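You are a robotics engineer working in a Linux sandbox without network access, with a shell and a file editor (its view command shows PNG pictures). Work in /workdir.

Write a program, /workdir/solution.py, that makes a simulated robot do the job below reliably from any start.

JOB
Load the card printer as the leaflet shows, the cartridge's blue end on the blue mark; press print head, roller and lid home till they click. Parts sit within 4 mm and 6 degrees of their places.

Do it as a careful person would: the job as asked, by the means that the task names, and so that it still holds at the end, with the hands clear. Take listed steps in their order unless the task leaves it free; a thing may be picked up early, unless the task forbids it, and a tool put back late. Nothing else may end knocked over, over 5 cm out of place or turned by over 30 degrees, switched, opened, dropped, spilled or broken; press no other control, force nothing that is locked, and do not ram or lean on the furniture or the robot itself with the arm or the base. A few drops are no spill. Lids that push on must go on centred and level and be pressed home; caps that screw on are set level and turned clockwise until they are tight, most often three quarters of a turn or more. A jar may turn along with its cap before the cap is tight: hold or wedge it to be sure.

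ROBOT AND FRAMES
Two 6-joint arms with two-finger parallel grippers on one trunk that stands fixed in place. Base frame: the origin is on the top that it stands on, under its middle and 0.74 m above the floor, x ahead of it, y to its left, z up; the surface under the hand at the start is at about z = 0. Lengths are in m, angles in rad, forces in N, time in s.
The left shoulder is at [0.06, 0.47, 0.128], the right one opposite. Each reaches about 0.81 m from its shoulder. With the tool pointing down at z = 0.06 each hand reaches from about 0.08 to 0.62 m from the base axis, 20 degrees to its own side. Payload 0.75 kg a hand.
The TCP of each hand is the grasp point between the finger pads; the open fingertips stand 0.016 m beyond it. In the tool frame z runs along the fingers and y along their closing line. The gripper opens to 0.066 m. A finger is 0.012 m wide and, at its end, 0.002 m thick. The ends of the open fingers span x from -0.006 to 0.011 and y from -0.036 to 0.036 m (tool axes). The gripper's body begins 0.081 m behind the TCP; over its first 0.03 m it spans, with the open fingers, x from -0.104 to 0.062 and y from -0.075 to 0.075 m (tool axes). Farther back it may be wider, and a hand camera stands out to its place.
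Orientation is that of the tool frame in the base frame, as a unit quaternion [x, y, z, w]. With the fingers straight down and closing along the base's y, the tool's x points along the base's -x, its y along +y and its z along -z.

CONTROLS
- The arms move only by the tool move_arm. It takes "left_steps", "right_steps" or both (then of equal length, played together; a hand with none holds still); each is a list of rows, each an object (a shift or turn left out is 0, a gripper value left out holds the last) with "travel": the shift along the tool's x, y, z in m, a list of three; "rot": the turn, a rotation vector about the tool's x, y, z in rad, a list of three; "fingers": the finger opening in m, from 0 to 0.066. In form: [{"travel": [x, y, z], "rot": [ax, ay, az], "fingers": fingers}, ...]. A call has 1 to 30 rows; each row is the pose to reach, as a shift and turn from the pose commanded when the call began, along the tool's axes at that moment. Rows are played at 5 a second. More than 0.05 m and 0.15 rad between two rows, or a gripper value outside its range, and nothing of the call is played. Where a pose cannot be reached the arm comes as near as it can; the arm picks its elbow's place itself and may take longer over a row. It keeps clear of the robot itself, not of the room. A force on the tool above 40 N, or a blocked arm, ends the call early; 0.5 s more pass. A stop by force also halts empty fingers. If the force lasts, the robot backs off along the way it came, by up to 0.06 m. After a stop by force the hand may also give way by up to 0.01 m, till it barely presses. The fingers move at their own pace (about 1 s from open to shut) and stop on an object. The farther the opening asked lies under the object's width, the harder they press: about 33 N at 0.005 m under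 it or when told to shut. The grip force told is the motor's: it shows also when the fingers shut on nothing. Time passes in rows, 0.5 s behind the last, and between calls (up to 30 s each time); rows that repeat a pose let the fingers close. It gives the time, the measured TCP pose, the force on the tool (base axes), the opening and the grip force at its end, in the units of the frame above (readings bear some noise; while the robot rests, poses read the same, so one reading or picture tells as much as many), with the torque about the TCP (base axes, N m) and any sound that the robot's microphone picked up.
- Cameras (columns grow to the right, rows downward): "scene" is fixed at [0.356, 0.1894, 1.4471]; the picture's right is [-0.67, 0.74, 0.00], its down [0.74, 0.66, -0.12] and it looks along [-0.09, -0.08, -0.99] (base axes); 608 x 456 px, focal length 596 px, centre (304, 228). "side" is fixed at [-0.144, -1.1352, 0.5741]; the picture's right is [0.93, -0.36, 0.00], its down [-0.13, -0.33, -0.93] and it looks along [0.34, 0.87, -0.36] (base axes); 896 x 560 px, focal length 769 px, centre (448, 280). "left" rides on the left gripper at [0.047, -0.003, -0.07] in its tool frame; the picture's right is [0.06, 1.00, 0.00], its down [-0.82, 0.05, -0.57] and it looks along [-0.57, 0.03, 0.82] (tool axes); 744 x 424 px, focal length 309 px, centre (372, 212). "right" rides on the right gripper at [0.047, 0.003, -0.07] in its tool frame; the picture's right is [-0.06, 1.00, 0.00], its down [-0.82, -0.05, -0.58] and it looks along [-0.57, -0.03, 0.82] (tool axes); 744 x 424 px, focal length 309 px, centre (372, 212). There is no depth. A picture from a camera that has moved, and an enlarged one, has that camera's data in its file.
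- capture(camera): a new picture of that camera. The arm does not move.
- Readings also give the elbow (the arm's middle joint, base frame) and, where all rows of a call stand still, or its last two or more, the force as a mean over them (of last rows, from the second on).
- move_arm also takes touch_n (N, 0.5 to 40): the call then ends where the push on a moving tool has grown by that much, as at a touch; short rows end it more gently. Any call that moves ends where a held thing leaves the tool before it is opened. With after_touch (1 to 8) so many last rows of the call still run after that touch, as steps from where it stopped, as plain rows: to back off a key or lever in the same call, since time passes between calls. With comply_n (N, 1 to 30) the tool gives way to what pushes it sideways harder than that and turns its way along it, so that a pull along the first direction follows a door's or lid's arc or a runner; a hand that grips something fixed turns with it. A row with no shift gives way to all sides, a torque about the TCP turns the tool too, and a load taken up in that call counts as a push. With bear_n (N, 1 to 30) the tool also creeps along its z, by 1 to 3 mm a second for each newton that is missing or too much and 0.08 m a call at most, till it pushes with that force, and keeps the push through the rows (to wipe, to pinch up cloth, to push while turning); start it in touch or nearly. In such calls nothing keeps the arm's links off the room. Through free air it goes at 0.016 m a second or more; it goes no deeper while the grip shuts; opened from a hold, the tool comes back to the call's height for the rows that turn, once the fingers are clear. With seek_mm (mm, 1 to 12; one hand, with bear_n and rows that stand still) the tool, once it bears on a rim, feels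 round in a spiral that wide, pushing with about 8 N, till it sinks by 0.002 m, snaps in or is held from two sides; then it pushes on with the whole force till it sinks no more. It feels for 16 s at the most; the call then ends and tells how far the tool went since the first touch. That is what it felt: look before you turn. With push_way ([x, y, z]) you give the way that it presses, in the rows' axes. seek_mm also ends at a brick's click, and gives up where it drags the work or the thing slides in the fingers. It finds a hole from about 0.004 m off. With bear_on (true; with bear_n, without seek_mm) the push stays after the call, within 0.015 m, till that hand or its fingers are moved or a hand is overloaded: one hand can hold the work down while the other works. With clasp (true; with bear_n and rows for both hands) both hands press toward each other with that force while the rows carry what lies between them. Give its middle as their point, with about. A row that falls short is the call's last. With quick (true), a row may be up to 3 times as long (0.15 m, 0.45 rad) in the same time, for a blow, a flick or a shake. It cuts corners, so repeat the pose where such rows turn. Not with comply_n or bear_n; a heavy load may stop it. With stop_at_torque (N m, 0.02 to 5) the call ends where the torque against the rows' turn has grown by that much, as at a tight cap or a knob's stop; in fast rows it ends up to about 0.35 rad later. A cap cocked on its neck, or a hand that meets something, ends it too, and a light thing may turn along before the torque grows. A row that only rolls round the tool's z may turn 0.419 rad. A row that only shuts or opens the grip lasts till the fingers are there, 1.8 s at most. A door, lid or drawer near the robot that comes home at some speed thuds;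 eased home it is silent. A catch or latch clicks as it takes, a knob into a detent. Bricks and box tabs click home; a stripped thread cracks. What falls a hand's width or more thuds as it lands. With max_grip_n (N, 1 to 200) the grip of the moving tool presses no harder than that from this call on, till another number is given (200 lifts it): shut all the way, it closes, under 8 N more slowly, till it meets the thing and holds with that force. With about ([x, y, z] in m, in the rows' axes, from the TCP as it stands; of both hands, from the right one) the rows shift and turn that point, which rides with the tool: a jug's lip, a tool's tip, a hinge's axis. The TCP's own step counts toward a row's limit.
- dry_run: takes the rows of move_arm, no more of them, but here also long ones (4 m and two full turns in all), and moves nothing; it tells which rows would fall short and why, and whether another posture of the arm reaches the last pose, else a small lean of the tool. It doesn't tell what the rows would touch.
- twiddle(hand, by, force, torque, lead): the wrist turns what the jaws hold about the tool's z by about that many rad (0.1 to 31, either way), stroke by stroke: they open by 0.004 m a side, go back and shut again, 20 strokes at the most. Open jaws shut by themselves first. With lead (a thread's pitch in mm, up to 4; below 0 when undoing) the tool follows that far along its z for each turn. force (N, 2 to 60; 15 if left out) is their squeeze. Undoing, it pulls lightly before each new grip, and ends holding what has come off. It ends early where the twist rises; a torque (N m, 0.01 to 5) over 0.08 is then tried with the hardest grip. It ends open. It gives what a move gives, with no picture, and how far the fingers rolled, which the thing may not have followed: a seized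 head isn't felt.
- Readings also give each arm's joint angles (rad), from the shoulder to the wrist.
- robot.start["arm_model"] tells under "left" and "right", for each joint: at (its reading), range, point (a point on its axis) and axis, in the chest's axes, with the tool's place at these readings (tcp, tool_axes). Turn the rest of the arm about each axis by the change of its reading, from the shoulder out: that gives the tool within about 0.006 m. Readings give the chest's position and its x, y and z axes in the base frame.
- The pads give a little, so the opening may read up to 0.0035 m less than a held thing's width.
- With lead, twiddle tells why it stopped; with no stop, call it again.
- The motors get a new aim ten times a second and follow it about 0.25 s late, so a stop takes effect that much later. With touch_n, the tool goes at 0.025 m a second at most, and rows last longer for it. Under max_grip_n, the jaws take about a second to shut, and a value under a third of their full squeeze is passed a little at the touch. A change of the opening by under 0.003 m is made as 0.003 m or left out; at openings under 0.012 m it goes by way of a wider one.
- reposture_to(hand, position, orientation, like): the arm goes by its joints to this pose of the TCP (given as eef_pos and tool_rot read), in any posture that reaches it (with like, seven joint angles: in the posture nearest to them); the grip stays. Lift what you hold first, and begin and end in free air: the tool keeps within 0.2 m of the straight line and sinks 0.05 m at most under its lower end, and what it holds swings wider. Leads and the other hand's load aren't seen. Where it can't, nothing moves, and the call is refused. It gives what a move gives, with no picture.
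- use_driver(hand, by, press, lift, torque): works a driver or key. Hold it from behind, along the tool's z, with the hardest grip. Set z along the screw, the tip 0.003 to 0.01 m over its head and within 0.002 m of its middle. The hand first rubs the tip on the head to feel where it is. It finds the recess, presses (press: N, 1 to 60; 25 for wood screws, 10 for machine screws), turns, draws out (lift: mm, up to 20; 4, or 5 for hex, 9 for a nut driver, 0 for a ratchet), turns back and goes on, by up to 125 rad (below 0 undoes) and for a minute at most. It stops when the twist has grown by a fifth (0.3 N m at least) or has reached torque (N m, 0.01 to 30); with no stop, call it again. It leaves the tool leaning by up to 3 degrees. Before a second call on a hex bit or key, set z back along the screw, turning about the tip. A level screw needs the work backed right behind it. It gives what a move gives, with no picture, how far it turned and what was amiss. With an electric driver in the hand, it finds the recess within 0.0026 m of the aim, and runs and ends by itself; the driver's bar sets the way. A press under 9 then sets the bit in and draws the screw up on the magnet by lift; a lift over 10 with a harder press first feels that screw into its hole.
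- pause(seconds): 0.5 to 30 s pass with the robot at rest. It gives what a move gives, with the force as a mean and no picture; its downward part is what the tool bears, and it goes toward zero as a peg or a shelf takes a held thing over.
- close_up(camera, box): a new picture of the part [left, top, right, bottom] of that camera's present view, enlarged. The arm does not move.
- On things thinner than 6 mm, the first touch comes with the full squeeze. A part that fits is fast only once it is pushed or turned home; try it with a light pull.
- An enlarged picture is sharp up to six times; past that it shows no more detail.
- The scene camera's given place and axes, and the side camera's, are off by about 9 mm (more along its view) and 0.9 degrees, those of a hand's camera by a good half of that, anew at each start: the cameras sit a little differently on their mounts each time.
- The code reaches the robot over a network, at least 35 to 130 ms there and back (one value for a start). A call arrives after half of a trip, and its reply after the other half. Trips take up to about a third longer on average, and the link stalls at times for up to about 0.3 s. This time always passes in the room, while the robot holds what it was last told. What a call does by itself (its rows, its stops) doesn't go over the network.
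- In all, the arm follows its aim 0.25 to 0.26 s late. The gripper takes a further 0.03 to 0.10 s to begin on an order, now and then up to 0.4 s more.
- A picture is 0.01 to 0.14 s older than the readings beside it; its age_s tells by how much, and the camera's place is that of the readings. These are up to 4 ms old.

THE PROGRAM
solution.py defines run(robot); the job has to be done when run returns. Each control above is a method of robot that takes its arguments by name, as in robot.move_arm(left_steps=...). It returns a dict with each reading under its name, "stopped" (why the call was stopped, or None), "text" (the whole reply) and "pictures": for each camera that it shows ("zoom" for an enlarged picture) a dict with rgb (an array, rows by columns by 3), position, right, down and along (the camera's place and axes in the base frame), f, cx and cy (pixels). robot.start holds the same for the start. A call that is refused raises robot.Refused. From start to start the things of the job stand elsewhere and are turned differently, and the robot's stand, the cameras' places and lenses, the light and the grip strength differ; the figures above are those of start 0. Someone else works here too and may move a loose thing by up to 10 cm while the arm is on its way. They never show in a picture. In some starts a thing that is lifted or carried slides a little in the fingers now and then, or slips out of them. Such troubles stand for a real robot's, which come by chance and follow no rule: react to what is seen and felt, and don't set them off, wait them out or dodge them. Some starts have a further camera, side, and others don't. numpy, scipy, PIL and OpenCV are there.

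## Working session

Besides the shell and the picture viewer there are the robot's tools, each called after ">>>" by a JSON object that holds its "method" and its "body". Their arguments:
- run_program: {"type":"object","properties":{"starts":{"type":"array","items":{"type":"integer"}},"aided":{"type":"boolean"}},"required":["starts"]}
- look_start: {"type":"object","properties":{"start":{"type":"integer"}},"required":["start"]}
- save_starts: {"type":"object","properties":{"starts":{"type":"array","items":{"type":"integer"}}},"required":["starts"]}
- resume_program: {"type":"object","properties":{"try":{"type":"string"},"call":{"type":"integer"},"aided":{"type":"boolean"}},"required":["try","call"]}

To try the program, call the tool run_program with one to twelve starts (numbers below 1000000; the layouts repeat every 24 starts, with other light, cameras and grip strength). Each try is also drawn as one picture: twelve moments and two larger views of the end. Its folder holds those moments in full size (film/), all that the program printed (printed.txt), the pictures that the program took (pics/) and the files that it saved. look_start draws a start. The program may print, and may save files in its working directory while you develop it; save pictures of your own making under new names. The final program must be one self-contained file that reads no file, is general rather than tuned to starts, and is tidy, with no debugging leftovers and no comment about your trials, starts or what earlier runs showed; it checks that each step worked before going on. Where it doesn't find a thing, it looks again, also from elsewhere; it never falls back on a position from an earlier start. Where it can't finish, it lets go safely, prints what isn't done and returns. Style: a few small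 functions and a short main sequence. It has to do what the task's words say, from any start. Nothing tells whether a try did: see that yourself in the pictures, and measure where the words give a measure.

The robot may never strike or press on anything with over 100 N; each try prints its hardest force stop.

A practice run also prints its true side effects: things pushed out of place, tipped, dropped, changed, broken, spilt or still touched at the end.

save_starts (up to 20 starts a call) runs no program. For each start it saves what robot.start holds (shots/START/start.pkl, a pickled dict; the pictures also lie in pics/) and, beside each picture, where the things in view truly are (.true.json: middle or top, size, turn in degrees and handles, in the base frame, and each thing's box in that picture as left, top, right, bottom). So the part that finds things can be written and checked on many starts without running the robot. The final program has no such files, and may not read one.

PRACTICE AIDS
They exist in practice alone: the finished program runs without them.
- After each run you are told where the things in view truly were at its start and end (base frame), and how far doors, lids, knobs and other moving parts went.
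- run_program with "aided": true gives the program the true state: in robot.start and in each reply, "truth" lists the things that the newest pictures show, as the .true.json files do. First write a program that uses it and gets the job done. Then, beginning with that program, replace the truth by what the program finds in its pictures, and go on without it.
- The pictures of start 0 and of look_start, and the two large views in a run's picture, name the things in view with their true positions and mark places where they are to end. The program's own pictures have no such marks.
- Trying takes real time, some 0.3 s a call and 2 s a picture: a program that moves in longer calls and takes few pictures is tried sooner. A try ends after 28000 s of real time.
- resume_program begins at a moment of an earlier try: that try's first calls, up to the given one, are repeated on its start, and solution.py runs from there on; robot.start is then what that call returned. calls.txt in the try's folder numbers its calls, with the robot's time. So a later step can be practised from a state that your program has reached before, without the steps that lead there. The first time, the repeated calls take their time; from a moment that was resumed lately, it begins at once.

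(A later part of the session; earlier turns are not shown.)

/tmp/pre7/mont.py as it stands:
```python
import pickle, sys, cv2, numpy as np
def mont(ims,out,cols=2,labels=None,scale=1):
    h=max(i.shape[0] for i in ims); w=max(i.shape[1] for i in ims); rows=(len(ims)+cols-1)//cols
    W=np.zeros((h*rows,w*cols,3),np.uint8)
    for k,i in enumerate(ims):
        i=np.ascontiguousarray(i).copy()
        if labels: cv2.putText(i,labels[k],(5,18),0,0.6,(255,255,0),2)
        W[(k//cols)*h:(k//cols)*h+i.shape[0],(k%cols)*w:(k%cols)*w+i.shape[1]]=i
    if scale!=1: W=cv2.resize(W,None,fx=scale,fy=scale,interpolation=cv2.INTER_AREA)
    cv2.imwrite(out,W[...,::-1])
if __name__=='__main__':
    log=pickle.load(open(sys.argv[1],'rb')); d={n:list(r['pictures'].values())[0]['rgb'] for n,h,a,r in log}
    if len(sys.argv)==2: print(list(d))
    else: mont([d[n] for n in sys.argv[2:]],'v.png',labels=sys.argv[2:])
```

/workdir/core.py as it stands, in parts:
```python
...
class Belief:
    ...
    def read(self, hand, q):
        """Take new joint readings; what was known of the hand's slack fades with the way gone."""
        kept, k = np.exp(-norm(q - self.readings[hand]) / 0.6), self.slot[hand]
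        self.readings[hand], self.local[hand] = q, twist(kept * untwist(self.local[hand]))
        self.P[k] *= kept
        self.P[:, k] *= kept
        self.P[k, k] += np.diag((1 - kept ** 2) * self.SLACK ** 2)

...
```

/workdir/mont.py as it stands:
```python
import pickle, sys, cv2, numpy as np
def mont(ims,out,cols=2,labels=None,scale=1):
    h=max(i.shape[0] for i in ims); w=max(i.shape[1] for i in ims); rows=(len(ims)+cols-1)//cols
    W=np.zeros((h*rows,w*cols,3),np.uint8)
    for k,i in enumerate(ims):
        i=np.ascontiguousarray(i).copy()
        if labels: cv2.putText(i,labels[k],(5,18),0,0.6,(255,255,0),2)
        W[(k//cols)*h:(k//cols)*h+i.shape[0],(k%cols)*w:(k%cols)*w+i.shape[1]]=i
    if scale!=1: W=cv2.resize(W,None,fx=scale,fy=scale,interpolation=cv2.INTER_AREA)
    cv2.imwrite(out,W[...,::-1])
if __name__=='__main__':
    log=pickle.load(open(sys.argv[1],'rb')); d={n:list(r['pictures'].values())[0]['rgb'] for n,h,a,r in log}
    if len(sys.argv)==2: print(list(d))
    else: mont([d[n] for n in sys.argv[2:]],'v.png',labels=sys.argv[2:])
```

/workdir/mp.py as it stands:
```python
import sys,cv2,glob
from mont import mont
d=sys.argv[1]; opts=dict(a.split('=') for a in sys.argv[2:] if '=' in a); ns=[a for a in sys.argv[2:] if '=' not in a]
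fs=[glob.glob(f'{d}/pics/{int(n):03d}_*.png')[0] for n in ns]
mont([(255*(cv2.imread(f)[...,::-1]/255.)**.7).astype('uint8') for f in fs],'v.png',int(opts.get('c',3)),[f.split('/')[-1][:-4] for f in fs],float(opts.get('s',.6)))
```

View /workdir/runs/039_start777770/film.png

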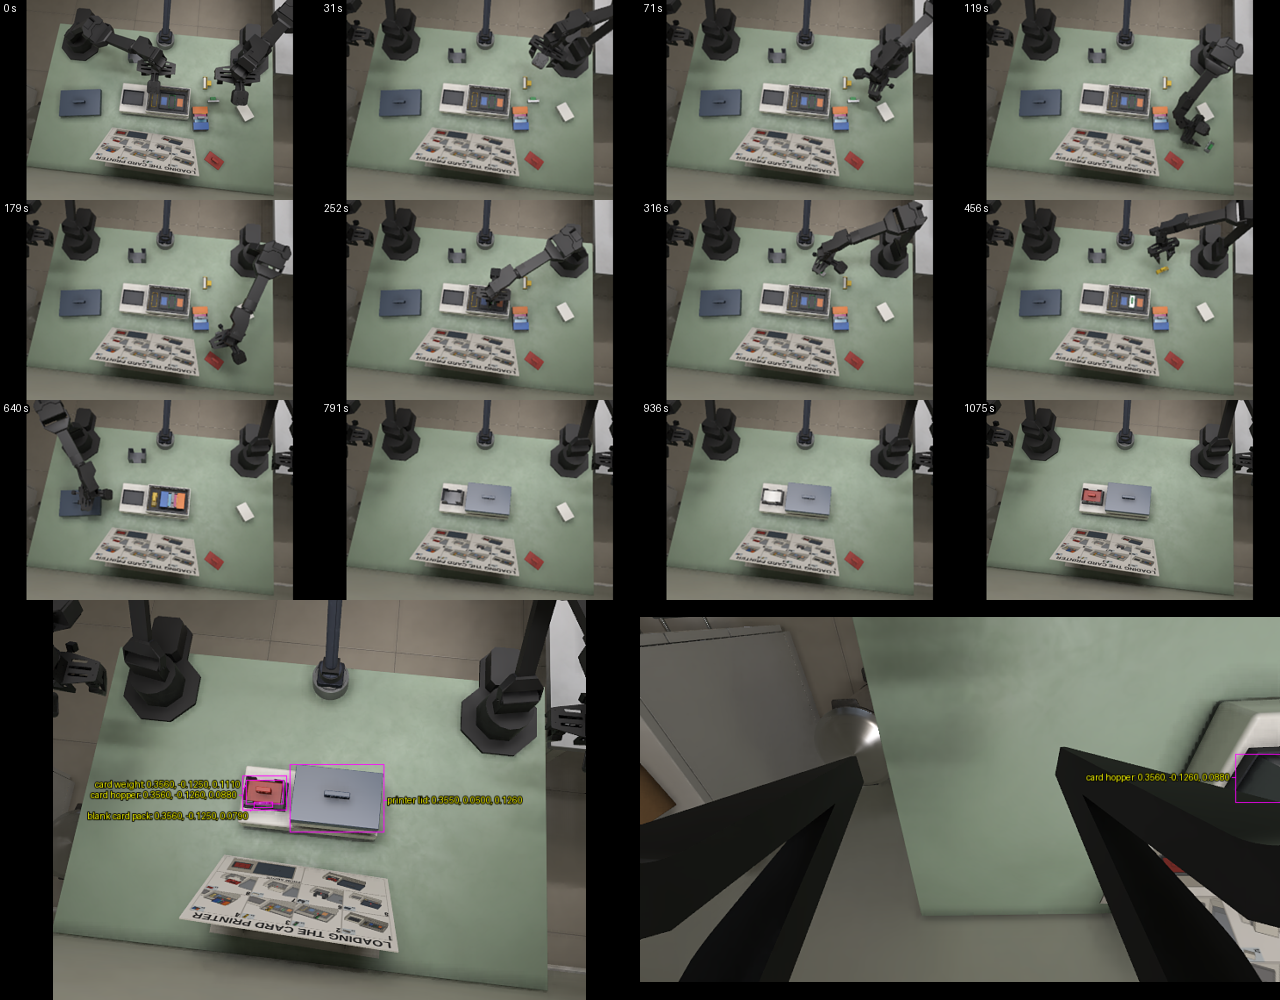

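```bash
cd /workdir && ls runs/039_start777770/pics | grep png | sed 's/.png//' | tr '\n' ' '; echo; awk '{printf "%s:%s%s ", $1,int($2),substr($4,1,1)}' runs/039_start777770/calls.txt | cut -c1-3000
```

```text
000_left 000_right 000_scene 000_side 001_scene 002_left 003_right 008_scene 009_zoom 010_zoom 012_zoom 013_zoom 014_zoom 015_zoom 016_zoom 017_zoom 018_zoom 019_zoom 021_zoom 022_zoom 023_zoom 024_zoom 027_left 029_left 033_right 036_right 039_scene 040_scene 044_left 048_left 055_left 059_left 062_left 070_left 078_left 084_left 087_left 094_left 100_left 102_left 110_left 112_left 114_left 117_left 125_left 130_left 132_left 142_left 150_left 152_left 162_left 165_left 167_left 169_left 177_left 181_left 184_left 188_left 193_left 197_left 199_left 204_left 207_left 216_left 220_left 223_left 228_left 232_left 234_left 242_left 248_left 251_left 255_left 260_left 265_left 267_left 274_left 280_left 282_left 284_left 286_left 294_left 297_left 301_left 304_left 309_left 314_left 316_left 321_left 323_left 327_left 332_left 336_right 339_right 343_right 349_right 353_right 355_right 362_right 364_right 371_right 376_right 378_right 381_right 388_right 390_right 392_right 400_right 402_right 406_right 410_right 414_left 416_left 421_left 424_left 426_left 433_left 438_right 441_right 443_right 450_right 454_right 456_right 460_right 462_right 464_right 468_right 471_right 475_left 478_left 484_left 487_left 489_left 497_left 502_right 505_right 509_right 515_right 518_right 520_right 524_right 526_right 528_right 532_right 536_right 
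1:0c 2:0c 3:0c 4:4m 5:10m 6:11m 7:11c 8:16c 9:17c 10:18c 11:19c 12:19c 13:20c 14:20c 15:21c 16:22c 17:23c 18:23c 19:24c 20:24c 21:25c 22:31m 23:31c 24:35m 25:35c 26:42m 27:46m 28:46c 29:50m 30:50c 31:57m 32:57c 33:58c 34:70m 35:73m 36:74c 37:76m 38:77m 39:77c 40:80m 41:82m 42:83m 43:85m 44:86m 45:87c 46:97m 47:101m 48:102c 49:103m 50:103c 51:105m 52:106m 53:108m 54:109m 55:111m 56:112m 57:113c 58:119m 59:127m 60:133m 61:135m 62:135c 63:144m 64:150m 65:153m 66:153c 67:156m 68:157m 69:157c 70:159m 71:162m 72:163m 73:164m 74:166m 75:166c 76:179m 77:185m 78:189m 79:189c 80:191m 81:191c 82:193m 83:195m 84:198m 85:200m 86:202m 87:204m 88:204c 89:206m 90:206c 91:209m 92:209c 93:212m 94:212c 95:214m 96:215m 97:216m 98:217m 99:219m 100:220m 101:221m 102:221c 103:223m 104:226m 105:228m 106:228c 107:230m 108:230c 109:232m 110:233m 111:234m 112:235m 113:236m 114:238m 115:239m 116:241m 117:241c 118:243m 119:245m 120:247m 121:250m 122:252m 123:254m 124:254c 125:256m 126:256c 127:258m 128:259m 129:260m 130:261m 131:263m 132:264m 133:265m 134:267m 135:267c 136:269m 137:271m 138:271c 139:279m 140:279c 141:281m 142:281c 143:283m 144:284m 145:285m 146:286m 147:288m 148:290m 149:290c 150:294m 151:299m 152:299c 153:308m 154:313m 155:314c 156:316m 157:317m 158:317c 159:319m 160:321m 161:322m 162:324m 163:324c 164:336m 165:342m 166:342c 167:344m 168:344c 169:346m 170:349m 171:351m 172:353m 173:353c 174:355m 175:355c 176:357m 177:358m 178:359m 179:361m 180:362m 181:363m 182:365m 183:367m 184:367c 185:377m 186:383m 187:384c 188:385m 189:387m 190:387c 191:389m 192:391m 193:392m 194:394m 195:394c 196:404m 197:407m 198:407c 199:408m 200:409c 201:410m 202:412m 203:413m 204:414m 205:415m 206:417m 207:419m 208:419c 209:423m 210:431m 211:437m 212:440m 213:440c 214:449m 215:454m 216:454c 217:456m 218:457m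 219:457c 220:459m 221:461m 222:462m 223:464m 224:464c 225:477m 226:482m 227:484m 228:484c 229:486m 230:486c 231:488m 232:490m 233:493m 234:495m 235:497m 236:499m 237:499c 238:502m 239:504m 240:506m 241:509m 242:509c 243:511m 244:511c 245:514m 246:514c 247:517m 248:517c 249:519m 250:520m 251:521m 252:523m 253:524m 254:526m 255:527m 256:527c 257:532m 258:534m 259:534c 260:542m 261:548m 262:548c 263:549m 264:551m 265:551c 266:553m 267:555m 268:556m 269:558m 270:558c 271:569m 272:575m 273:577m 274:577c 275:579m 276:579c 277:582m 278:584m 279:586m 280:588m 281:588c 282:591m 283:591c 284:593m 285:594m 286:596m 287:596c 288:598m 289:605m 290:606m 291:606c 292:616m 293:623m 294:625m 295:625c 296:633m 297:637m 298:637c 299:639m 300:640m 301:641c 302:643m 303:645m 304:647m 305:648m 306:650m 307:650c 308:661m 309:666m 310:667m 311:667c 312:669m 313:669c 314:672m 315:674m 316:676m 317:678m 318:681m 319:681c 320:683m 321:683c 322:684m 323:686m 324:687m 325:688m 326:690m 327:692m 328:692c 329:697m 330:705m 331:711m 332:711c 333:714m 334:714c 335:717m 336:718m 337:718c 338:720m 339:723m 340:725m 341:727m 342:728m 343:730m 344:730c 345:737m 346:737c 347:740m 348:740c 349:743m 350:745m 351:747m
```

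```bash
cd /workdir && python3 mp.py runs/039_start777770 94 100 110 112 114 117 125 130 132 142 150 152 162 165 167 169 177 181 c=3 s=.6
```

```text
(no output)
```

View /workdir/v.png

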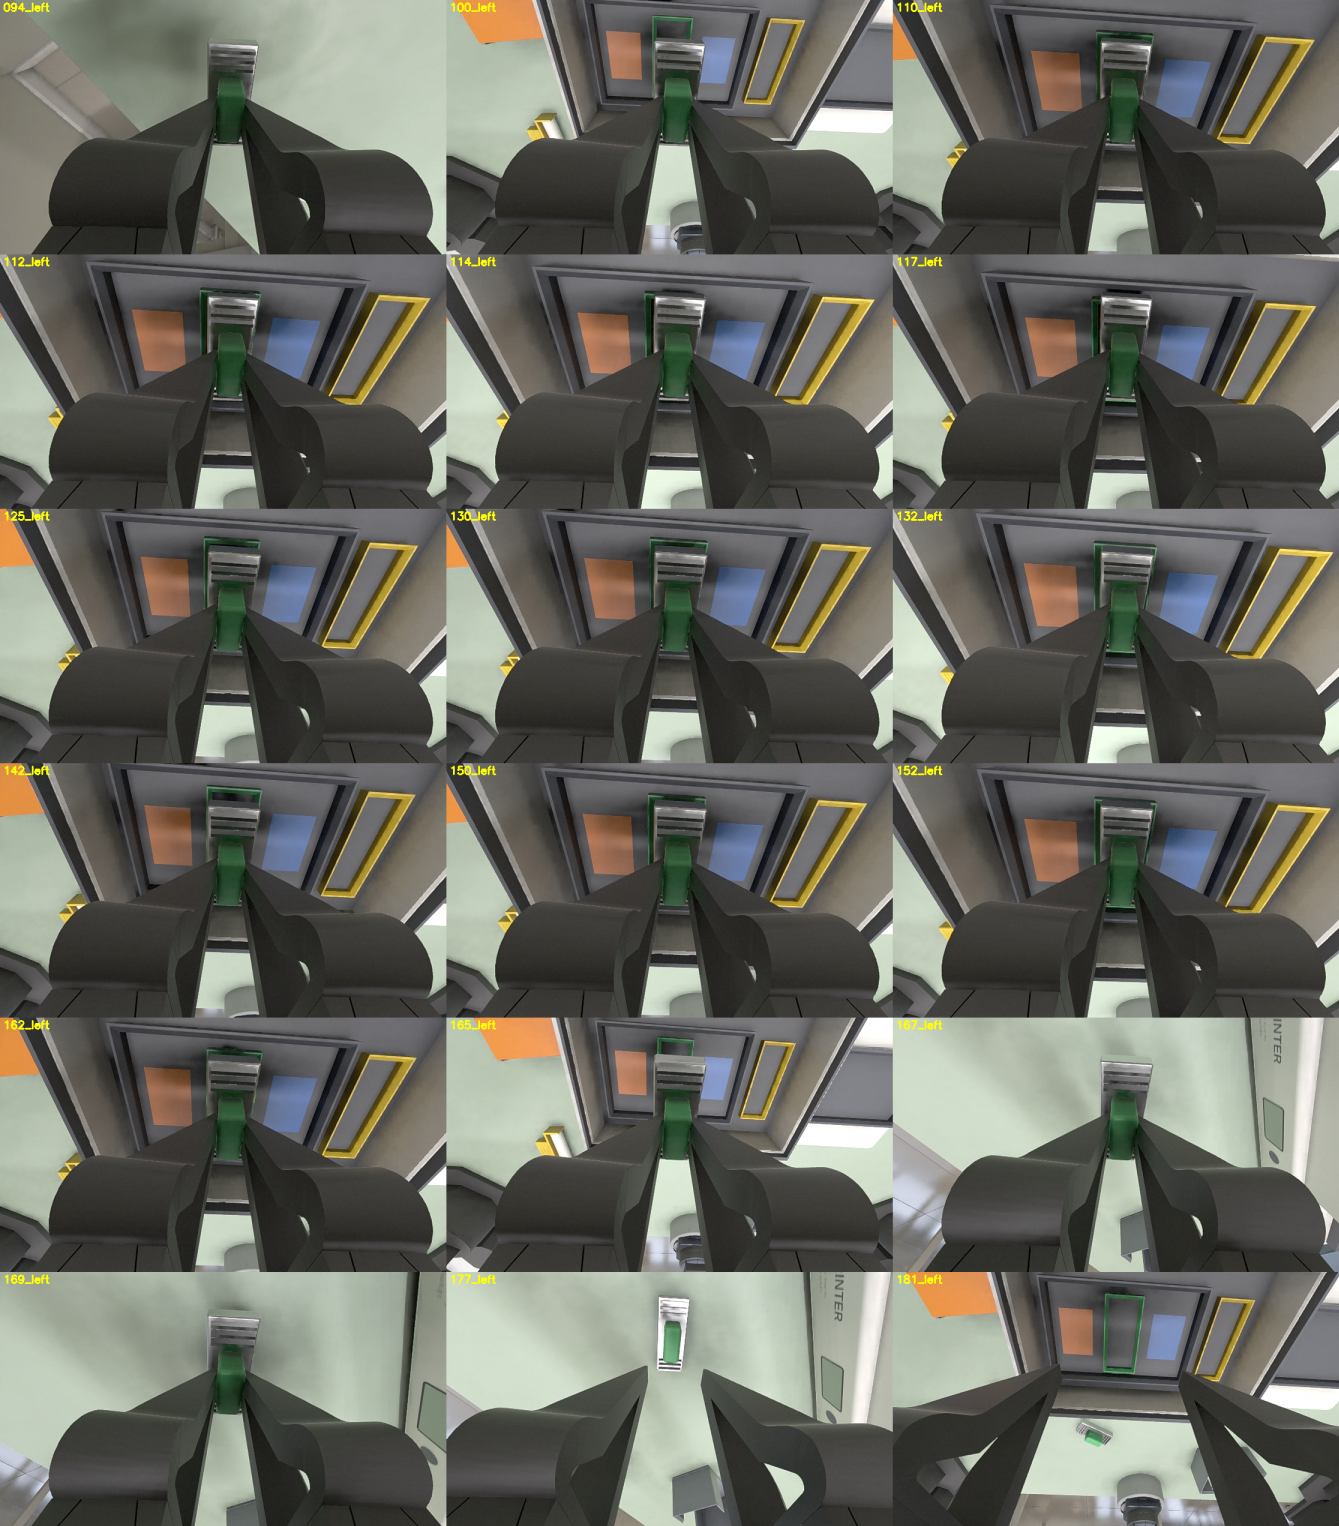

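```bash
cd /workdir && tail -42 runs/038_start112/trace.txt | head -34 | cut -c1-220; cat wrap.py | cut -c1-240
```

```text
[364]   grip 66 -> 65.7 0.0N
[366]  look98 right hop58/0 pac73/0 lea68/0 
[369]  look99 right wei78/4  err (4 -5 1) tilt 0/0
[369] PICK_UP
[370]   grip 54 -> 53.5 0.1N
[372]  look100 right wei70/2 
[374]   settle (-0.2 -0.3 -0.7 -0.1 -0.0 -0.1) 2 calls
[376]   grip 0 -> 35.3 32.9N
[377] INSERT
[378]  look101 right H:wei62/1  inhand (-0.8 0.1 0.0 -0.1 0.0 -0.1) ERR (5 -5 2) tilt 1/1
[381]  look102 right H:wei58/2 hop63/1  inhand (0.3 -0.0 -1.0 0.1 1.5 -0.1) off (-0.3 -1.0 65.6 0.3 1.4 -0.0) true (-1 0 67) -90 0 ERR (-0 -6 1) tilt 0/1
[383]  look103 right H:wei58/2  inhand (-0.7 -0.2 -0.1 0.2 0.3 0.0) off (1.8 -0.2 34.7 -0.0 -1.1 -0.2) true (-1 1 37) -90 2 ERR (-1 -6 2) tilt 2/1
[385]   settle (-0.1 0.4 -0.9 0.1 0.0 0.1) 2 calls
[386]  look104 right H:wei59/2  inhand (0.4 -0.0 -1.1 0.0 1.5 -0.0) off (-1.7 0.5 27.1 0.2 1.0 0.2) true (-3 1 29) -90 1 ERR (-0 -7 1) tilt 1/1
[389]   settle (0.0 -0.2 -0.3 -0.1 0.2 0.0) 3 calls
[390]  look105 right H:wei65/1  inhand (0.5 -0.0 -1.1 0.1 1.2 -0.0) off (-0.1 -0.5 26.7 -0.1 -0.1 -0.0) true (-1 0 29) -90 1 ERR (0 -7 2) tilt 1/0
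[390]   line_up -> None off (-0.1 -0.5 26.7 -0.1 -0.1 -0.0)
[391]   touch push 0.0 lag (1.3 -0.3 -0.0 0.3 -0.1 -0.4) F (0 1 1)
[392]  look106 right H:wei60/2 hop52/0  inhand (0.4 -0.0 -1.2 0.1 1.6 -0.0) off (1.2 -0.3 9.7 0.3 0.3 -0.5) true (0 0 12) -91 1 ERR (-0 -7 1) tilt 1/1
[392]   sinks_to -> True off (1.2 -0.3 9.7 0.3 0.3 -0.5)
[393]   touch push 0.0 lag (1.2 -1.3 0.8 0.0 -0.0 -0.1) F (2 0 5)
[394]  look107 right H:wei52/1 hop49/0  inhand (0.5 -0.1 -1.4 0.0 0.6 0.3) off (1.3 -1.2 0.0 0.2 -1.1 -0.5) true (0 -1 2) -90 2 ERR (0 -7 1) tilt 2/1
[394]   sinks_to -> True off (1.3 -1.2 0.0 0.2 -1.1 -0.5)
[394] LET_GO
[395]   touch push 0.0 lag (-0.5 -0.5 0.1 0.1 -0.1 -0.0) F (6 7 0)
[396]   grip 54 -> 54.5 0.1N
[398]  look108 right hop50/0 
[398] DRAW_NEAR
[399]   grip 66 -> 66.0 0.1N
[402]  look109 right pri62/14 hop48/12 
[402] CONFIRM weight ok 0.72(-1 -0 -0 -1 -1 1) 0.73(1 -3 -2 0 1 1) 0.73(-1 -0 -0 -1 -1 1) 0.73(1 -2 -2 0 0 0) true (0 -1 1) -90.0 0
[402] SEATED weight t=915.3
[405] END real 1085s
[405]   truth cartridge [0.355, 0.02, 0.091] -90.0 0
"""Dev wrapper: runs core.run with logging. Writes trace.txt and overlays oNNN.jpg in the run folder."""
from dev import *
import core, traceback, re
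from t3 import err
from d3 import loadfirst
T0=time.time()
class Rec:
    def __init__(s,r): s.r=r; s.start=r.start; s.Refused=r.Refused; s.n=0; s.all={}; s.truth={}; s.wasfree={}; s.cen={}; s.t=0; s.take(r.start)
    def take(s,a):
        s.fresh=truth([t for t in a.get('truth',[]) or [] if t['name'] in NAME])
        for n,T in s.fresh.items():
            c=np.array(next(t["centre"] for t in a["truth"] if NAME.get(t["name"])==n)); d=norm(c-s.cen.get(n,c)); s.cen[n]=c
            if d>.004 and C and n in C.belief.parent and C.belief.parent[n] not in SIDE and s.wasfree.get(n): log('  MOVED',n,f'{d*1e3:.0f} mm')
            s.wasfree[n]=not(C and C.belief.parent.get(n) in SIDE)
        s.truth.update(s.fresh); s.raw={NAME.get(t['name']):t for t in a.get('truth',[]) or []}
        s.all.update(s.raw)
    def __getattr__(s,n):
        def f(**k):
            if time.time()-T0>CFG.get('cap',1500) and n=='move_arm': raise TimeoutError('cap')
            a=getattr(s.r,n)(**k); s.n+=1; s.take(a); s.t=a.get('time',s.t)
            if n=='move_arm':
                extra=[l for l in a['text'].split('\n') if not re.match(r'(left_|right_|time:|chest|\w+ joints allow|stops so far|stopped in)',l) and l.strip()]
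                if extra or a['stopped']: log('  TEXT',(a['stopped'] or '')[:95],extra)
            return a
        return f
F=None; R=None; C=None; K=[0]; SC=[]
def log(*a): print(f'[{R.n}]',*a,file=F,flush=True)
def fm(x,d=1): return '('+' '.join(f'{v:.{d}f}' for v in x)+')'
def wrapf(o,n,after=None,before=None):
    f=getattr(o,n)
    def g(*a,**k):
        if before: before(*a,**k)
        try: r=f(*a,**k)
        except Trouble as e:
            if not getattr(e,'said',0): log('TROUBLE in',n,':',e); e.said=1
            raise
        if after: after(r,*a,**k)
        return r
    setattr(o,n,g)
def a_pic(v,c,*a,**k):
    global C; C=c
    if not hasattr(c,'first'): c.first=v
def b_look(c,*a,**k):
    if hasattr(c,'first'): del c.first
    SC.clear()
def a_search(r,shape,*a,**k): a_search.last=r[0]
def a_sight(r,c,n,v): SC.append(f'{n[:3]}{"" if r else "!"}{a_search.last*100:.0f}/{getattr(c.belief,"surprise",0):.0f}')
def a_match(r,w,*a): SC.append(f'?{w.name[:3]}{r[0]*100:.0f}'+(f'd{len(a[2])}' if w.dropped else ''))
def a_look(seen,c,cam,*w,**k):
    v=c.first; im=cv2.resize((255*(v.rgb/255.)**.7*(.75+.25*v.free[...,None])).astype(np.uint8),None,fx=1,fy=1)
    for n in c.known(*c.lost): draw(n,v,c.belief.relate(n,v.camera)[0],im,1,(255,0,255) if n in seen else (255,255,0),c.hiders(n,v))
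    K[0]+=1; cv2.imwrite(f'o{K[0]:03d}.jpg',im[...,::-1],[1,88]); o=''
    ld=cam in SIDE and c.load_of(cam)
    if ld:
        S=SEATS[ld]; e=min((gap(c.belief.pose(S.holder)@S.pose@turn(2,a),c.belief.pose(ld)) for a in (0,np.pi)),key=lambda e:norm(e[3:]))*U
        h=c.belief.parent[ld]; o=' inhand '+fm(untwist(inv(PAD)@c.belief.local[ld]@MV[0].grasp.tool@PAD)*U)+(' off '+fm(e) if norm(e[:2])<20 else '')
        if ld in R.raw and S.holder in R.truth and norm(e[:2])<20:
            t=R.raw[ld]; H=R.truth[S.holder]; H=shift(*H[:3,3]) if S.holder=='printer' else H
            o+=' true '+fm((np.array(t['centre'])-apply(H@S.pose,np.array([0,0,t['size'][2]/2])))*1e3,0)+f' {t["yaw"]:.0f} {t["tilt"]}'
    if ld and ld in R.raw:
        t=R.raw[ld]; T=c.belief.pose(ld); o+=' ERR '+fm((np.array(t['centre'])-apply(T,np.array([0,0,t['size'][2]/2])))*1e3,0)+f' tilt {t["tilt"]}/{np.arccos(min(1,T[2,2]))/DEG:.0f}'
    for n in w:
        if n in seen and n in R.raw and n in SEATS and len(w)==1:
            t=R.raw[n]; T=c.belief.pose(n); o+=' err '+fm((np.array(t['centre'])-apply(T,np.array([0,0,t['size'][2]/2])))*1e3,0)+f' tilt {t["tilt"]}/{np.arccos(np.clip(T[2,2],-1,1))/DEG:.0f}'
    log(f' look{K[0]}',cam,' '.join(SC),o)
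MV=[None]
def a_plan(m,c,n,f):
    if m is None: return log('NO PLAN',n)
    MV[0]=m; log('PLAN',n,m.grasp.hand,f'{m.grasp.thickness*1e3:.0f}','SKEW'*(not np.allclose(m.pick,m.grasp.tool)),f'lean {lean(c.belief.pose(n)@m.pick)/DEG:.0f}>{lean(m.goal@m.grasp.tool)/DEG:.0f}',fm(c.belief.pose(n)[:2,3],2),'>','seat' 
def a_settle(r,a,T,*x,**k): log('  settle',fm(gap(T,a.belief.pose(a.hand))*U),f'{R.n-a.n0} calls')
def b_settle(a,*x,**k): a.n0=R.n
def a_grip(r,a,o,**k): log(f'  grip {o*1e3:.0f} -> {a.width*1e3:.1f} {a.reply[a.hand+"_grip_force"]}N')
def a_follow(r,a,P,push=0.,free=True,**k):
    if not free: log(f'  touch push {push} lag',fm(gap(a.belief.tool(a.hand,a.goal),a.belief.pose(a.hand))*U),'F',fm(a.reply.get(a.hand+'_mean force',a.reply[a.hand+'_wrist_force']),0))
wrapf(Cell,'picture',a_pic); wrapf(Cell,'look',a_look,b_look); wrapf(core,'search',a_search); wrapf(Cell,'sight',a_sight); wrapf(Witness,'best_pose',a_match)
wrapf(core,'plan',a_plan); wrapf(Arm,'settle',a_settle,b_settle); wrapf(Arm,'grip',a_grip); wrapf(Arm,'follow',a_follow)
for n in ('reach_for','pick_up','find','recover','fallen','draw_near'):
    wrapf(core,n,None,(lambda n:lambda *a,**k:log(n.upper()))(n) if n in('pick_up','recover','fallen','draw_near') else None)
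for n in ('insert','set_down','line_up','sinks_to','press','let_go','check','arrive'):
    wrapf(Carry,n,(lambda n:lambda r,c,*a,**k:log(' ',n,'->',r,'off',fm(c.off()*U)))(n) if n in('sinks_to','press','line_up') else None,(lambda n:lambda *a,**k:log(n.upper()))(n) if n in('insert','set_down','let_go') else None)
def a_fing(r,c,h,v): SC.append(f'FING{a_search.last*100:.0f}'+('' if h not in c.unsighted else '!'))
wrapf(Cell,'sight_fingers',a_fing)
def a_seated(r,c,n):
    if r: log('SEATED',n,f't={R.t}')
wrapf(core,'seated',a_seated)
HELD=[]
def b_load(c,n,arm,v):
    if CFG.get('held'): HELD.append(dict(name=n,k=K[0]+1,cam=v.camera,rgb=v.rgb,up=v.up,f=v.f,centre=v.centre,table=v.table,free=v.free,M=c.belief.relate(n,v.camera)[0],local=c.belief.local[n],true=R.raw.get(n),pose=c.belief.pose(n),tool=MV
def a_load(r,c,n,arm,v): SC.append(f'H:{n[:3]}'+('' if n in SMALL else f'{a_search.last*100:.0f}/{getattr(c.belief,"surprise",0):.0f}'))
wrapf(Cell,'sight_load',a_load,b_load)
# ---- discovery data
SEEN=[]
def packview(v): return dict(cam=v.camera,png=cv2.imencode('.png',v.rgb)[1],f=v.f,centre=v.centre,up=v.up,table=v.table,free=cv2.imencode('.png',v.free)[1])
def a_match2(r,w,spot,*a):
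    c,n,v=C,w.name,w.view
    if not w.dropped: return
    SEEN.append(dict(name=n,call=R.n,k=K[0]+1,view=packview(v),C=c.belief.pose(v.camera),spot=spot,poses={m:c.belief.pose(m) for m in c.known()},lost=set(c.lost),score=r[0],T=r[1],true=R.all.get(n),fresh=n in R.raw,printer=R.all.get('printe
wrapf(Witness,'best_pose',a_match2)
# ---- injected drops
import random
INJ=dict(left=None,done=collections.Counter()); CFG=json.load(open('/workdir/inject.json')) if os.path.exists('/workdir/inject.json') else {}
def b_carry(c,*a,**k):
    last=c.holder is not None; p=CFG.get(c.name,CFG.get('p',0))*(1 if last else CFG.get('table',.3))
    INJ['on']=INJ['done'][c.name]<CFG.get('max',1) and random.random()<p
    INJ['at']=random.uniform(*CFG.get('range',(.15,1)))
wrapf(Carry,'arrive',None,b_carry)
ofollow=Arm.follow; otravel=core.travel
def travel2(cell,arm,T):
    n=cell.load_of(arm.hand)
    if not(n and INJ.get('on')): return otravel(cell,arm,T)
    INJ['on']=False; INJ['done'][n]+=1; got=[]
    Arm.follow=lambda a,P,**k: got.extend(P)
    try: otravel(cell,arm,T)
    finally: Arm.follow=ofollow
    P=[arm.goal]
    for q in got: P+=strides(arm.side,P[-1],q,.03)
    k=max(1,int(INJ['at']*(len(P)-1))); arm.follow(P[1:k+1])
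    log('INJECT',n,f'{k}/{len(P)}',fm(cell.belief.pose(n)[:3,3]-np.r_[cell.belief.pose('printer')[:2,3],0],3))
    with contextlib.suppress(Trouble): arm.follow((P[k+1:k+3]+[P[min(k+2,len(P)-1)]]*3)[:3],fingers=min(OPEN,arm.width+.012))
    arm.play([arm.aim]*3); arm.grip(0.)
    raise Trouble('injected: the held thing left the tool',SLIP)
core.travel=travel2
def a_fallen(r,c,n):
    R.capture(camera='scene'); t=R.raw.get(n); log('  fell',n,'thought',fm(c.belief.pose(n)[:3,3],3),'true',t and (t['centre'],t['yaw'],t['tilt']),'printer',fm(c.belief.pose('printer')[:2,3],3))
wrapf(core,'fallen',a_fallen)
# ---- seat check
CF=[]; TEST=[]
def b_wit(c,*a): b_look(c)
def a_wit(w,c,hand,n): a_look(set(),c,hand); CF.append(dict(name=n,k=K[0],view=packview(w.view),C=w.pose,poses={m:c.belief.pose(m) for m in c.known()},lost=set(c.lost),true=R.all.get(n),holder=R.all.get(SEATS[n].holder)))
wrapf(Cell,'witness',a_wit,b_wit)
def a_test(r,W,T,d):
    if not W[0].dropped: TEST.append(f'{r[0]:.2f}'+fm(gap(T,r[1])*U,0))
wrapf(core,'testimony',a_test)
def a_conf(r,c,a,n):
    t,h=R.all[n],R.all[SEATS[n].holder]; H=truth([h])[SEATS[n].holder]; H=shift(*H[:2,3]) if SEATS[n].holder=='printer' else H
    log('CONFIRM',n,'LOST' if n in c.lost else 'ok' if c.belief.parent[n] else 'OFF',*TEST,'true',fm((np.array(t['centre'])-apply(H@SEATS[n].pose,np.array([0,0,t['size'][2]/2])))*1e3,0),t['yaw'],t['tilt']); TEST.clear()
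wrapf(core,'confirm',a_conf)
ogoes=Carry.goes_in
def goes2(c,seat):
    if seat.clicks or INJ['done']['mis'+c.name]>=CFG.get('mismax',1) or random.random()>=CFG.get('mis',{}).get(c.name,0): return ogoes(c,seat)
    INJ['done']['mis'+c.name]+=1; a=random.uniform(0,6.3); r=random.uniform(5,12)*MM; c.aside=shift(r*np.cos(a),r*np.sin(a)); log('INJECT aside',fm(c.aside[:2,3]*1e3))
    c.line_up(seat.depth+4*MM); c.arm.line(c.tool(seat.depth-2*MM),3*MM,free=False); return True
Carry.goes_in=goes2
oload=core.load
def load2(cell,name):
    try: oload(cell,name)
    except Hopeless as e:
        log('HOPELESS',e); print('HOPELESS',e)
        if not CFG.get('go on'): raise
        for arm in cell.busy(): core.recover(cell,arm)
core.load=load2
def dump(cell,name):
    fw=cell.overview,cell.clutter; cell.overview=cell.clutter=None
    if not os.path.exists('first.pkl'): pickle.dump(dict(view=packview(fw[0]),pose=cell.belief.pose('scene camera'),clutter=fw[1].astype(np.float16)),open('first.pkl','wb'))
    dr=cell.dropped; cell.dropped={n:[] for n in dr}
    r=cell.robot; cell.robot=None; first=cell.__dict__.pop('first',None)
    for a in cell.arms.values(): a.robot=None; a.reply={k:v for k,v in getattr(a,'reply',{}).items() if k!='pictures'}
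    sc=r.start['pictures']['scene']
    pickle.dump((cell,name,{**sc,'rgb':np.zeros(sc['rgb'].shape,bool)[...,:1]},R.all),open(f'state_{R.n}.pkl','wb'))
    cell.robot=r; cell.dropped=dr; cell.overview,cell.clutter=fw
    for a in cell.arms.values(): a.robot=r
    log('STATE')
wrapf(core,'reach_for',None,lambda cell,name,f:dump(cell,name))
wrapf(core,'recover',None,lambda cell,arm:dump(cell,arm.grasp.part))
def restore(path,robot=None):
    cell,name,sc,truths=pickle.load(open(path,'rb')); cell.robot=robot
    for a in cell.arms.values(): a.robot=robot
    if robot: robot.start={**robot.start,'pictures':{'scene':sc}}; robot.all={**truths,**robot.all}
    loadfirst(cell,os.path.dirname(path))
    return cell,name
def resumed():
    global C
    cell,name=restore('/workdir/runs/%s/state_%d.pkl'%tuple(CFG['resume']),R); C=cell; R.n=CFG['resume'][1]
    MV[0]=next((Move(a.grasp,a.grasp.tool,EYE,False) for a in cell.busy()),0)
    if CFG.get('probe'): return __import__(CFG['probe']).probe(cell,R,log)
    for n in list(SEATS)[list(SEATS).index(name):][:CFG.get('parts',1)]: core.load(cell,n)
    core.withdraw(cell)
def run(robot):
    random.seed(int(robot.start['left_eef_pos'][0]*1e4)+CFG.get('seed',0))
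    global F,R,T0
    T0=time.time()
    F=open('trace.txt','w'); R=Rec(robot); t=time.time()
    try: resumed() if CFG.get('resume') else core.run(R)
    except Exception: log(traceback.format_exc()); print(traceback.format_exc()[-600:])
    R.capture(camera='scene')
    pickle.dump(SEEN,open('seen.pkl','wb')); pickle.dump(CF,open('confirm.pkl','wb'))
    if CFG.get('held'): pickle.dump(HELD,open('held.pkl','wb'))
    log(f'END real {time.time()-t:.0f}s')
    for n,t in R.all.items(): log('  truth',n,t['centre'],t['yaw'],t['tilt'])
```

```bash
cd /workdir && cat > wo.py <<'E'
import glob,re,ast,numpy as np,sys
rows=[]
for d in sorted(glob.glob(f'/workdir/runs/{sys.argv[1]}*/trace.txt')):
    t=open(d).read(); T={m[1]:np.array(ast.literal_eval(m[2]))*1e3 for m in re.finditer(r'truth (\w+) (\[.*\]) (\S+) (\S+)',t)}
    if 'printer' not in T or 'SEATED weight' not in t: continue
    off=np.array(re.findall(r'H:wei.* off \((.*?)\)',t)[-1].split(),float)
    pl=re.findall(r'PLAN weight (\w+ \d+).*?(lean \S+)',t)[-1]
    a,b,c=(T['weight']-T['hopper'])[:2],(T['weight']-T['pack'])[:2],(T['weight']-T['printer']-[0,-110,0])[:2]
    rows.append(np.r_[off[:2],a,b,c]); print(d.split('/')[-2],*pl,off[:3],'hop',a.round(),'pack',b.round(),'printer',c.round())
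r=np.array(rows); print(r.mean(0).round(2),r.std(0).round(2),(r[:,2:4]-r[:,:2]).std(0))
E
python3 wo.py '03[3678]'
```

```text
033_start13 right 12 lean 10>10 [ 1.6 -0.8  0.6] hop [2. 1.] pack [2. 2.] printer [2. 1.]
033_start21 right 36 lean 0>0 [ 0.3 -0.2 -1.1] hop [1. 0.] pack [1. 0.] printer [ 2. -1.]
033_start23 right 36 lean 0>0 [-0.2  0.  -0.3] hop [-1.  1.] pack [-2.  0.] printer [-1.  0.]
033_start4 right 12 lean 0>0 [-0.1 -0.  -0.3] hop [2. 0.] pack [ 2. -1.] printer [2. 0.]
033_start47 right 12 lean 20>20 [-0.8 -0.4 -1.1] hop [-1. -1.] pack [ 0. -2.] printer [-1. -2.]
033_start7 right 36 lean 30>30 [ 2.3 -0.2  1.3] hop [2. 0.] pack [2. 0.] printer [2. 0.]
036_start100 right 12 lean 0>0 [-0.7  0.6 -0.2] hop [-1.  1.] pack [-1.  1.] printer [-1.  1.]
036_start101 right 36 lean 0>0 [-0.3 -0.3 -1. ] hop [-1. -1.] pack [-2. -1.] printer [-1. -1.]
036_start102 right 12 lean 0>0 [ 0.7  0.6 -0.7] hop [1. 0.] pack [ 1. -1.] printer [ 2. -1.]
036_start96 right 12 lean 0>0 [ 0.6  0.2 -0.1] hop [1. 1.] pack [2. 1.] printer [2. 1.]
036_start97 right 36 lean 0>0 [-1.1 -0.9  1. ] hop [-2.  0.] pack [-2. -1.] printer [-2. -1.]
036_start98 right 12 lean 0>0 [ 0.1  0.1 -0.9] hop [0. 0.] pack [-1. -1.] printer [ 0. -1.]
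036_start99 right 12 lean 10>10 [-0.1  0.2 -1. ] hop [ 0. -1.] pack [-1. -2.] printer [ 0. -2.]
037_start103 right 36 lean 30>30 [-0.4  0.  -0.2] hop [-2. -1.] pack [-1. -1.] printer [-2. -1.]
037_start104 right 12 lean 0>0 [-1.3  1.  -0.9] hop [-1.  1.] pack [-2.  2.] printer [-1.  1.]
037_start105 right 36 lean 0>0 [ 1.1 -0.3  0.1] hop [-1. -1.] pack [-1. -1.] printer [ 0. -1.]
037_start106 right 12 lean 0>0 [ 0.3  0.2 -0.5] hop [1. 1.] pack [1. 1.] printer [1. 0.]
037_start107 right 36 lean 0>0 [ 1.4  0.3 -0.8] hop [1. 2.] pack [1. 1.] printer [1. 1.]
037_start108 right 36 lean 0>0 [-1.   1.3 -0.8] hop [-1.  1.] pack [-2.  1.] printer [-1.  1.]
037_start109 right 12 lean 0>0 [-1.   0.1 -1.1] hop [-1.  0.] pack [-1.  0.] printer [0. 0.]
038_start110 right 36 lean 0>0 [-0.4 -0.1 -0.2] hop [-1.  0.] pack [-1.  0.] printer [-1. -1.]
038_start111 right 36 lean 0>0 [-0.8  0.7 -0.6] hop [-1.  0.] pack [-2. -1.] printer [-1. -1.]
038_start112 right 36 lean 0>0 [ 1.3 -1.2  0. ] hop [ 0. -1.] pack [ 0. -1.] printer [ 1. -2.]
038_start113 right 12 lean 10>10 [ 0.8  1.3 -0.7] hop [ 0. -1.] pack [ 0. -2.] printer [ 1. -2.]
038_start114 right 36 lean 0>0 [-1.1  0.3 -1. ] hop [-2.  1.] pack [-1.  1.] printer [-1.  0.]
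038_start115 right 36 lean 10>10 [-0.8  0.3 -1.4] hop [ 0. -1.] pack [ 0. -1.] printer [ 0. -1.]
038_start116 right 12 lean 10>10 [-0.5  1.4 -1.2] hop [ 0. -1.] pack [0. 0.] printer [ 0. -2.]
[-0.    0.16 -0.19  0.04 -0.3  -0.22  0.11 -0.52] [0.94 0.63 1.19 0.88 1.36 1.13 1.29 1.03] [0.83312755 1.00186383]
```

```bash
cd /workdir && ls runs/039_start119/pics | grep png | sed 's/.png//;s/_left/l/;s/_right/r/;s/_zoom/z/;s/_scene/S/' | tr '\n' ' '; python3 - <<'E'
import re
L=[l.split() for l in open('/workdir/runs/039_start119/calls.txt')]
print([(L[i][0],L[i][1],round(float(L[i][1])-float(L[i-1][1]))) for i in range(1,len(L)) if float(L[i][1])-float(L[i-1][1])>15])
E
```

```text
000l 000r 000S 000_side 001S 002l 003r 007S 008z 009z 011z 012z 013z 014z 015z 016z 017z 018z 020z 021z 022z 025l 027l 031r 034r 037S 038S 042r 045r 053r 057r 059r 068r 072r 076r 082r 084r 086r 095r 099r 102r 108r 110r 112r 121r 125r 128r 134r 136r 138r 147r 151r 154r 160r 168S 169z 170z 171z 173z 178r 182r 185r 189r 195r 199r 201r 208r 210r 219r 224l 227l 233l 235l 237l 245l 248l 251l 256l 260l 262l 270l 274l 278l 281l 286l 289l 291l 295l 297l 299l 308l 311l 313l 317l 323l 331S 332z 333z 334z 336z 337z 342l 345l 348l 353l 357l 359l 366l 370l 372l 375l 381l 384l 386l 389l 391l 395l 399l 405r 408r 410r 414r 424S 425z 428r 433r 436r 439r 445r 448r 450r 454r 456r 464r 467r 469r 472r 477r 479r 481r 483r 486r 488r 492r 495r 498l 500l 505l 508l 511l 519l 523r 525r 527r 533r 535r 537r 541r 543r 546r 550r 552r 556l 559l 565l 567l 570l 578l 581r 583r 586r 592r 594r 596r 598r 600r 602r 606r 611r [('32', '83.9', 29), ('151', '362.0', 21), ('157', '390.4', 15), ('188', '455.6', 16), ('294', '663.0', 18), ('295', '681.5', 18), ('296', '701.1', 20), ('297', '719.4', 18), ('302', '776.3', 34), ('304', '807.9',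 32), ('361', '956.5', 26), ('366', '985.1', 20), ('383', '1052.0', 25), ('390', '1089.5', 22), ('447', '1204.6', 17), ('502', '1346.1', 32)]
```

View /workdir/runs/039_start119/film.png

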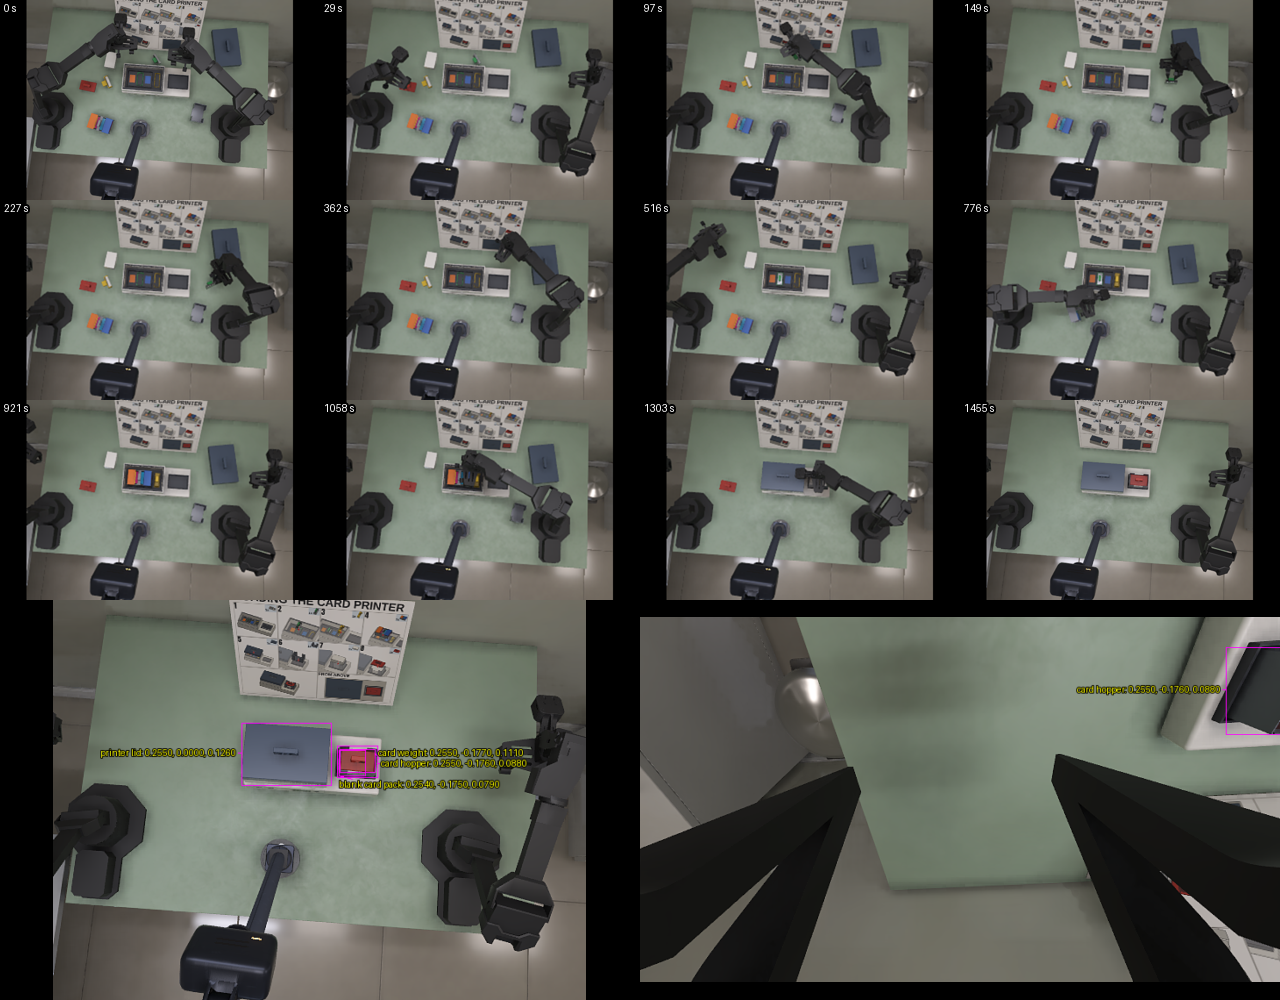

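```bash
cd /workdir && python3 mp.py runs/039_start119 53 68 82 95 108 121 134 147 154 160 178 185 210 219 313 317 323 342 410 414 428 c=3 s=.55
```

```text
(no output)
```

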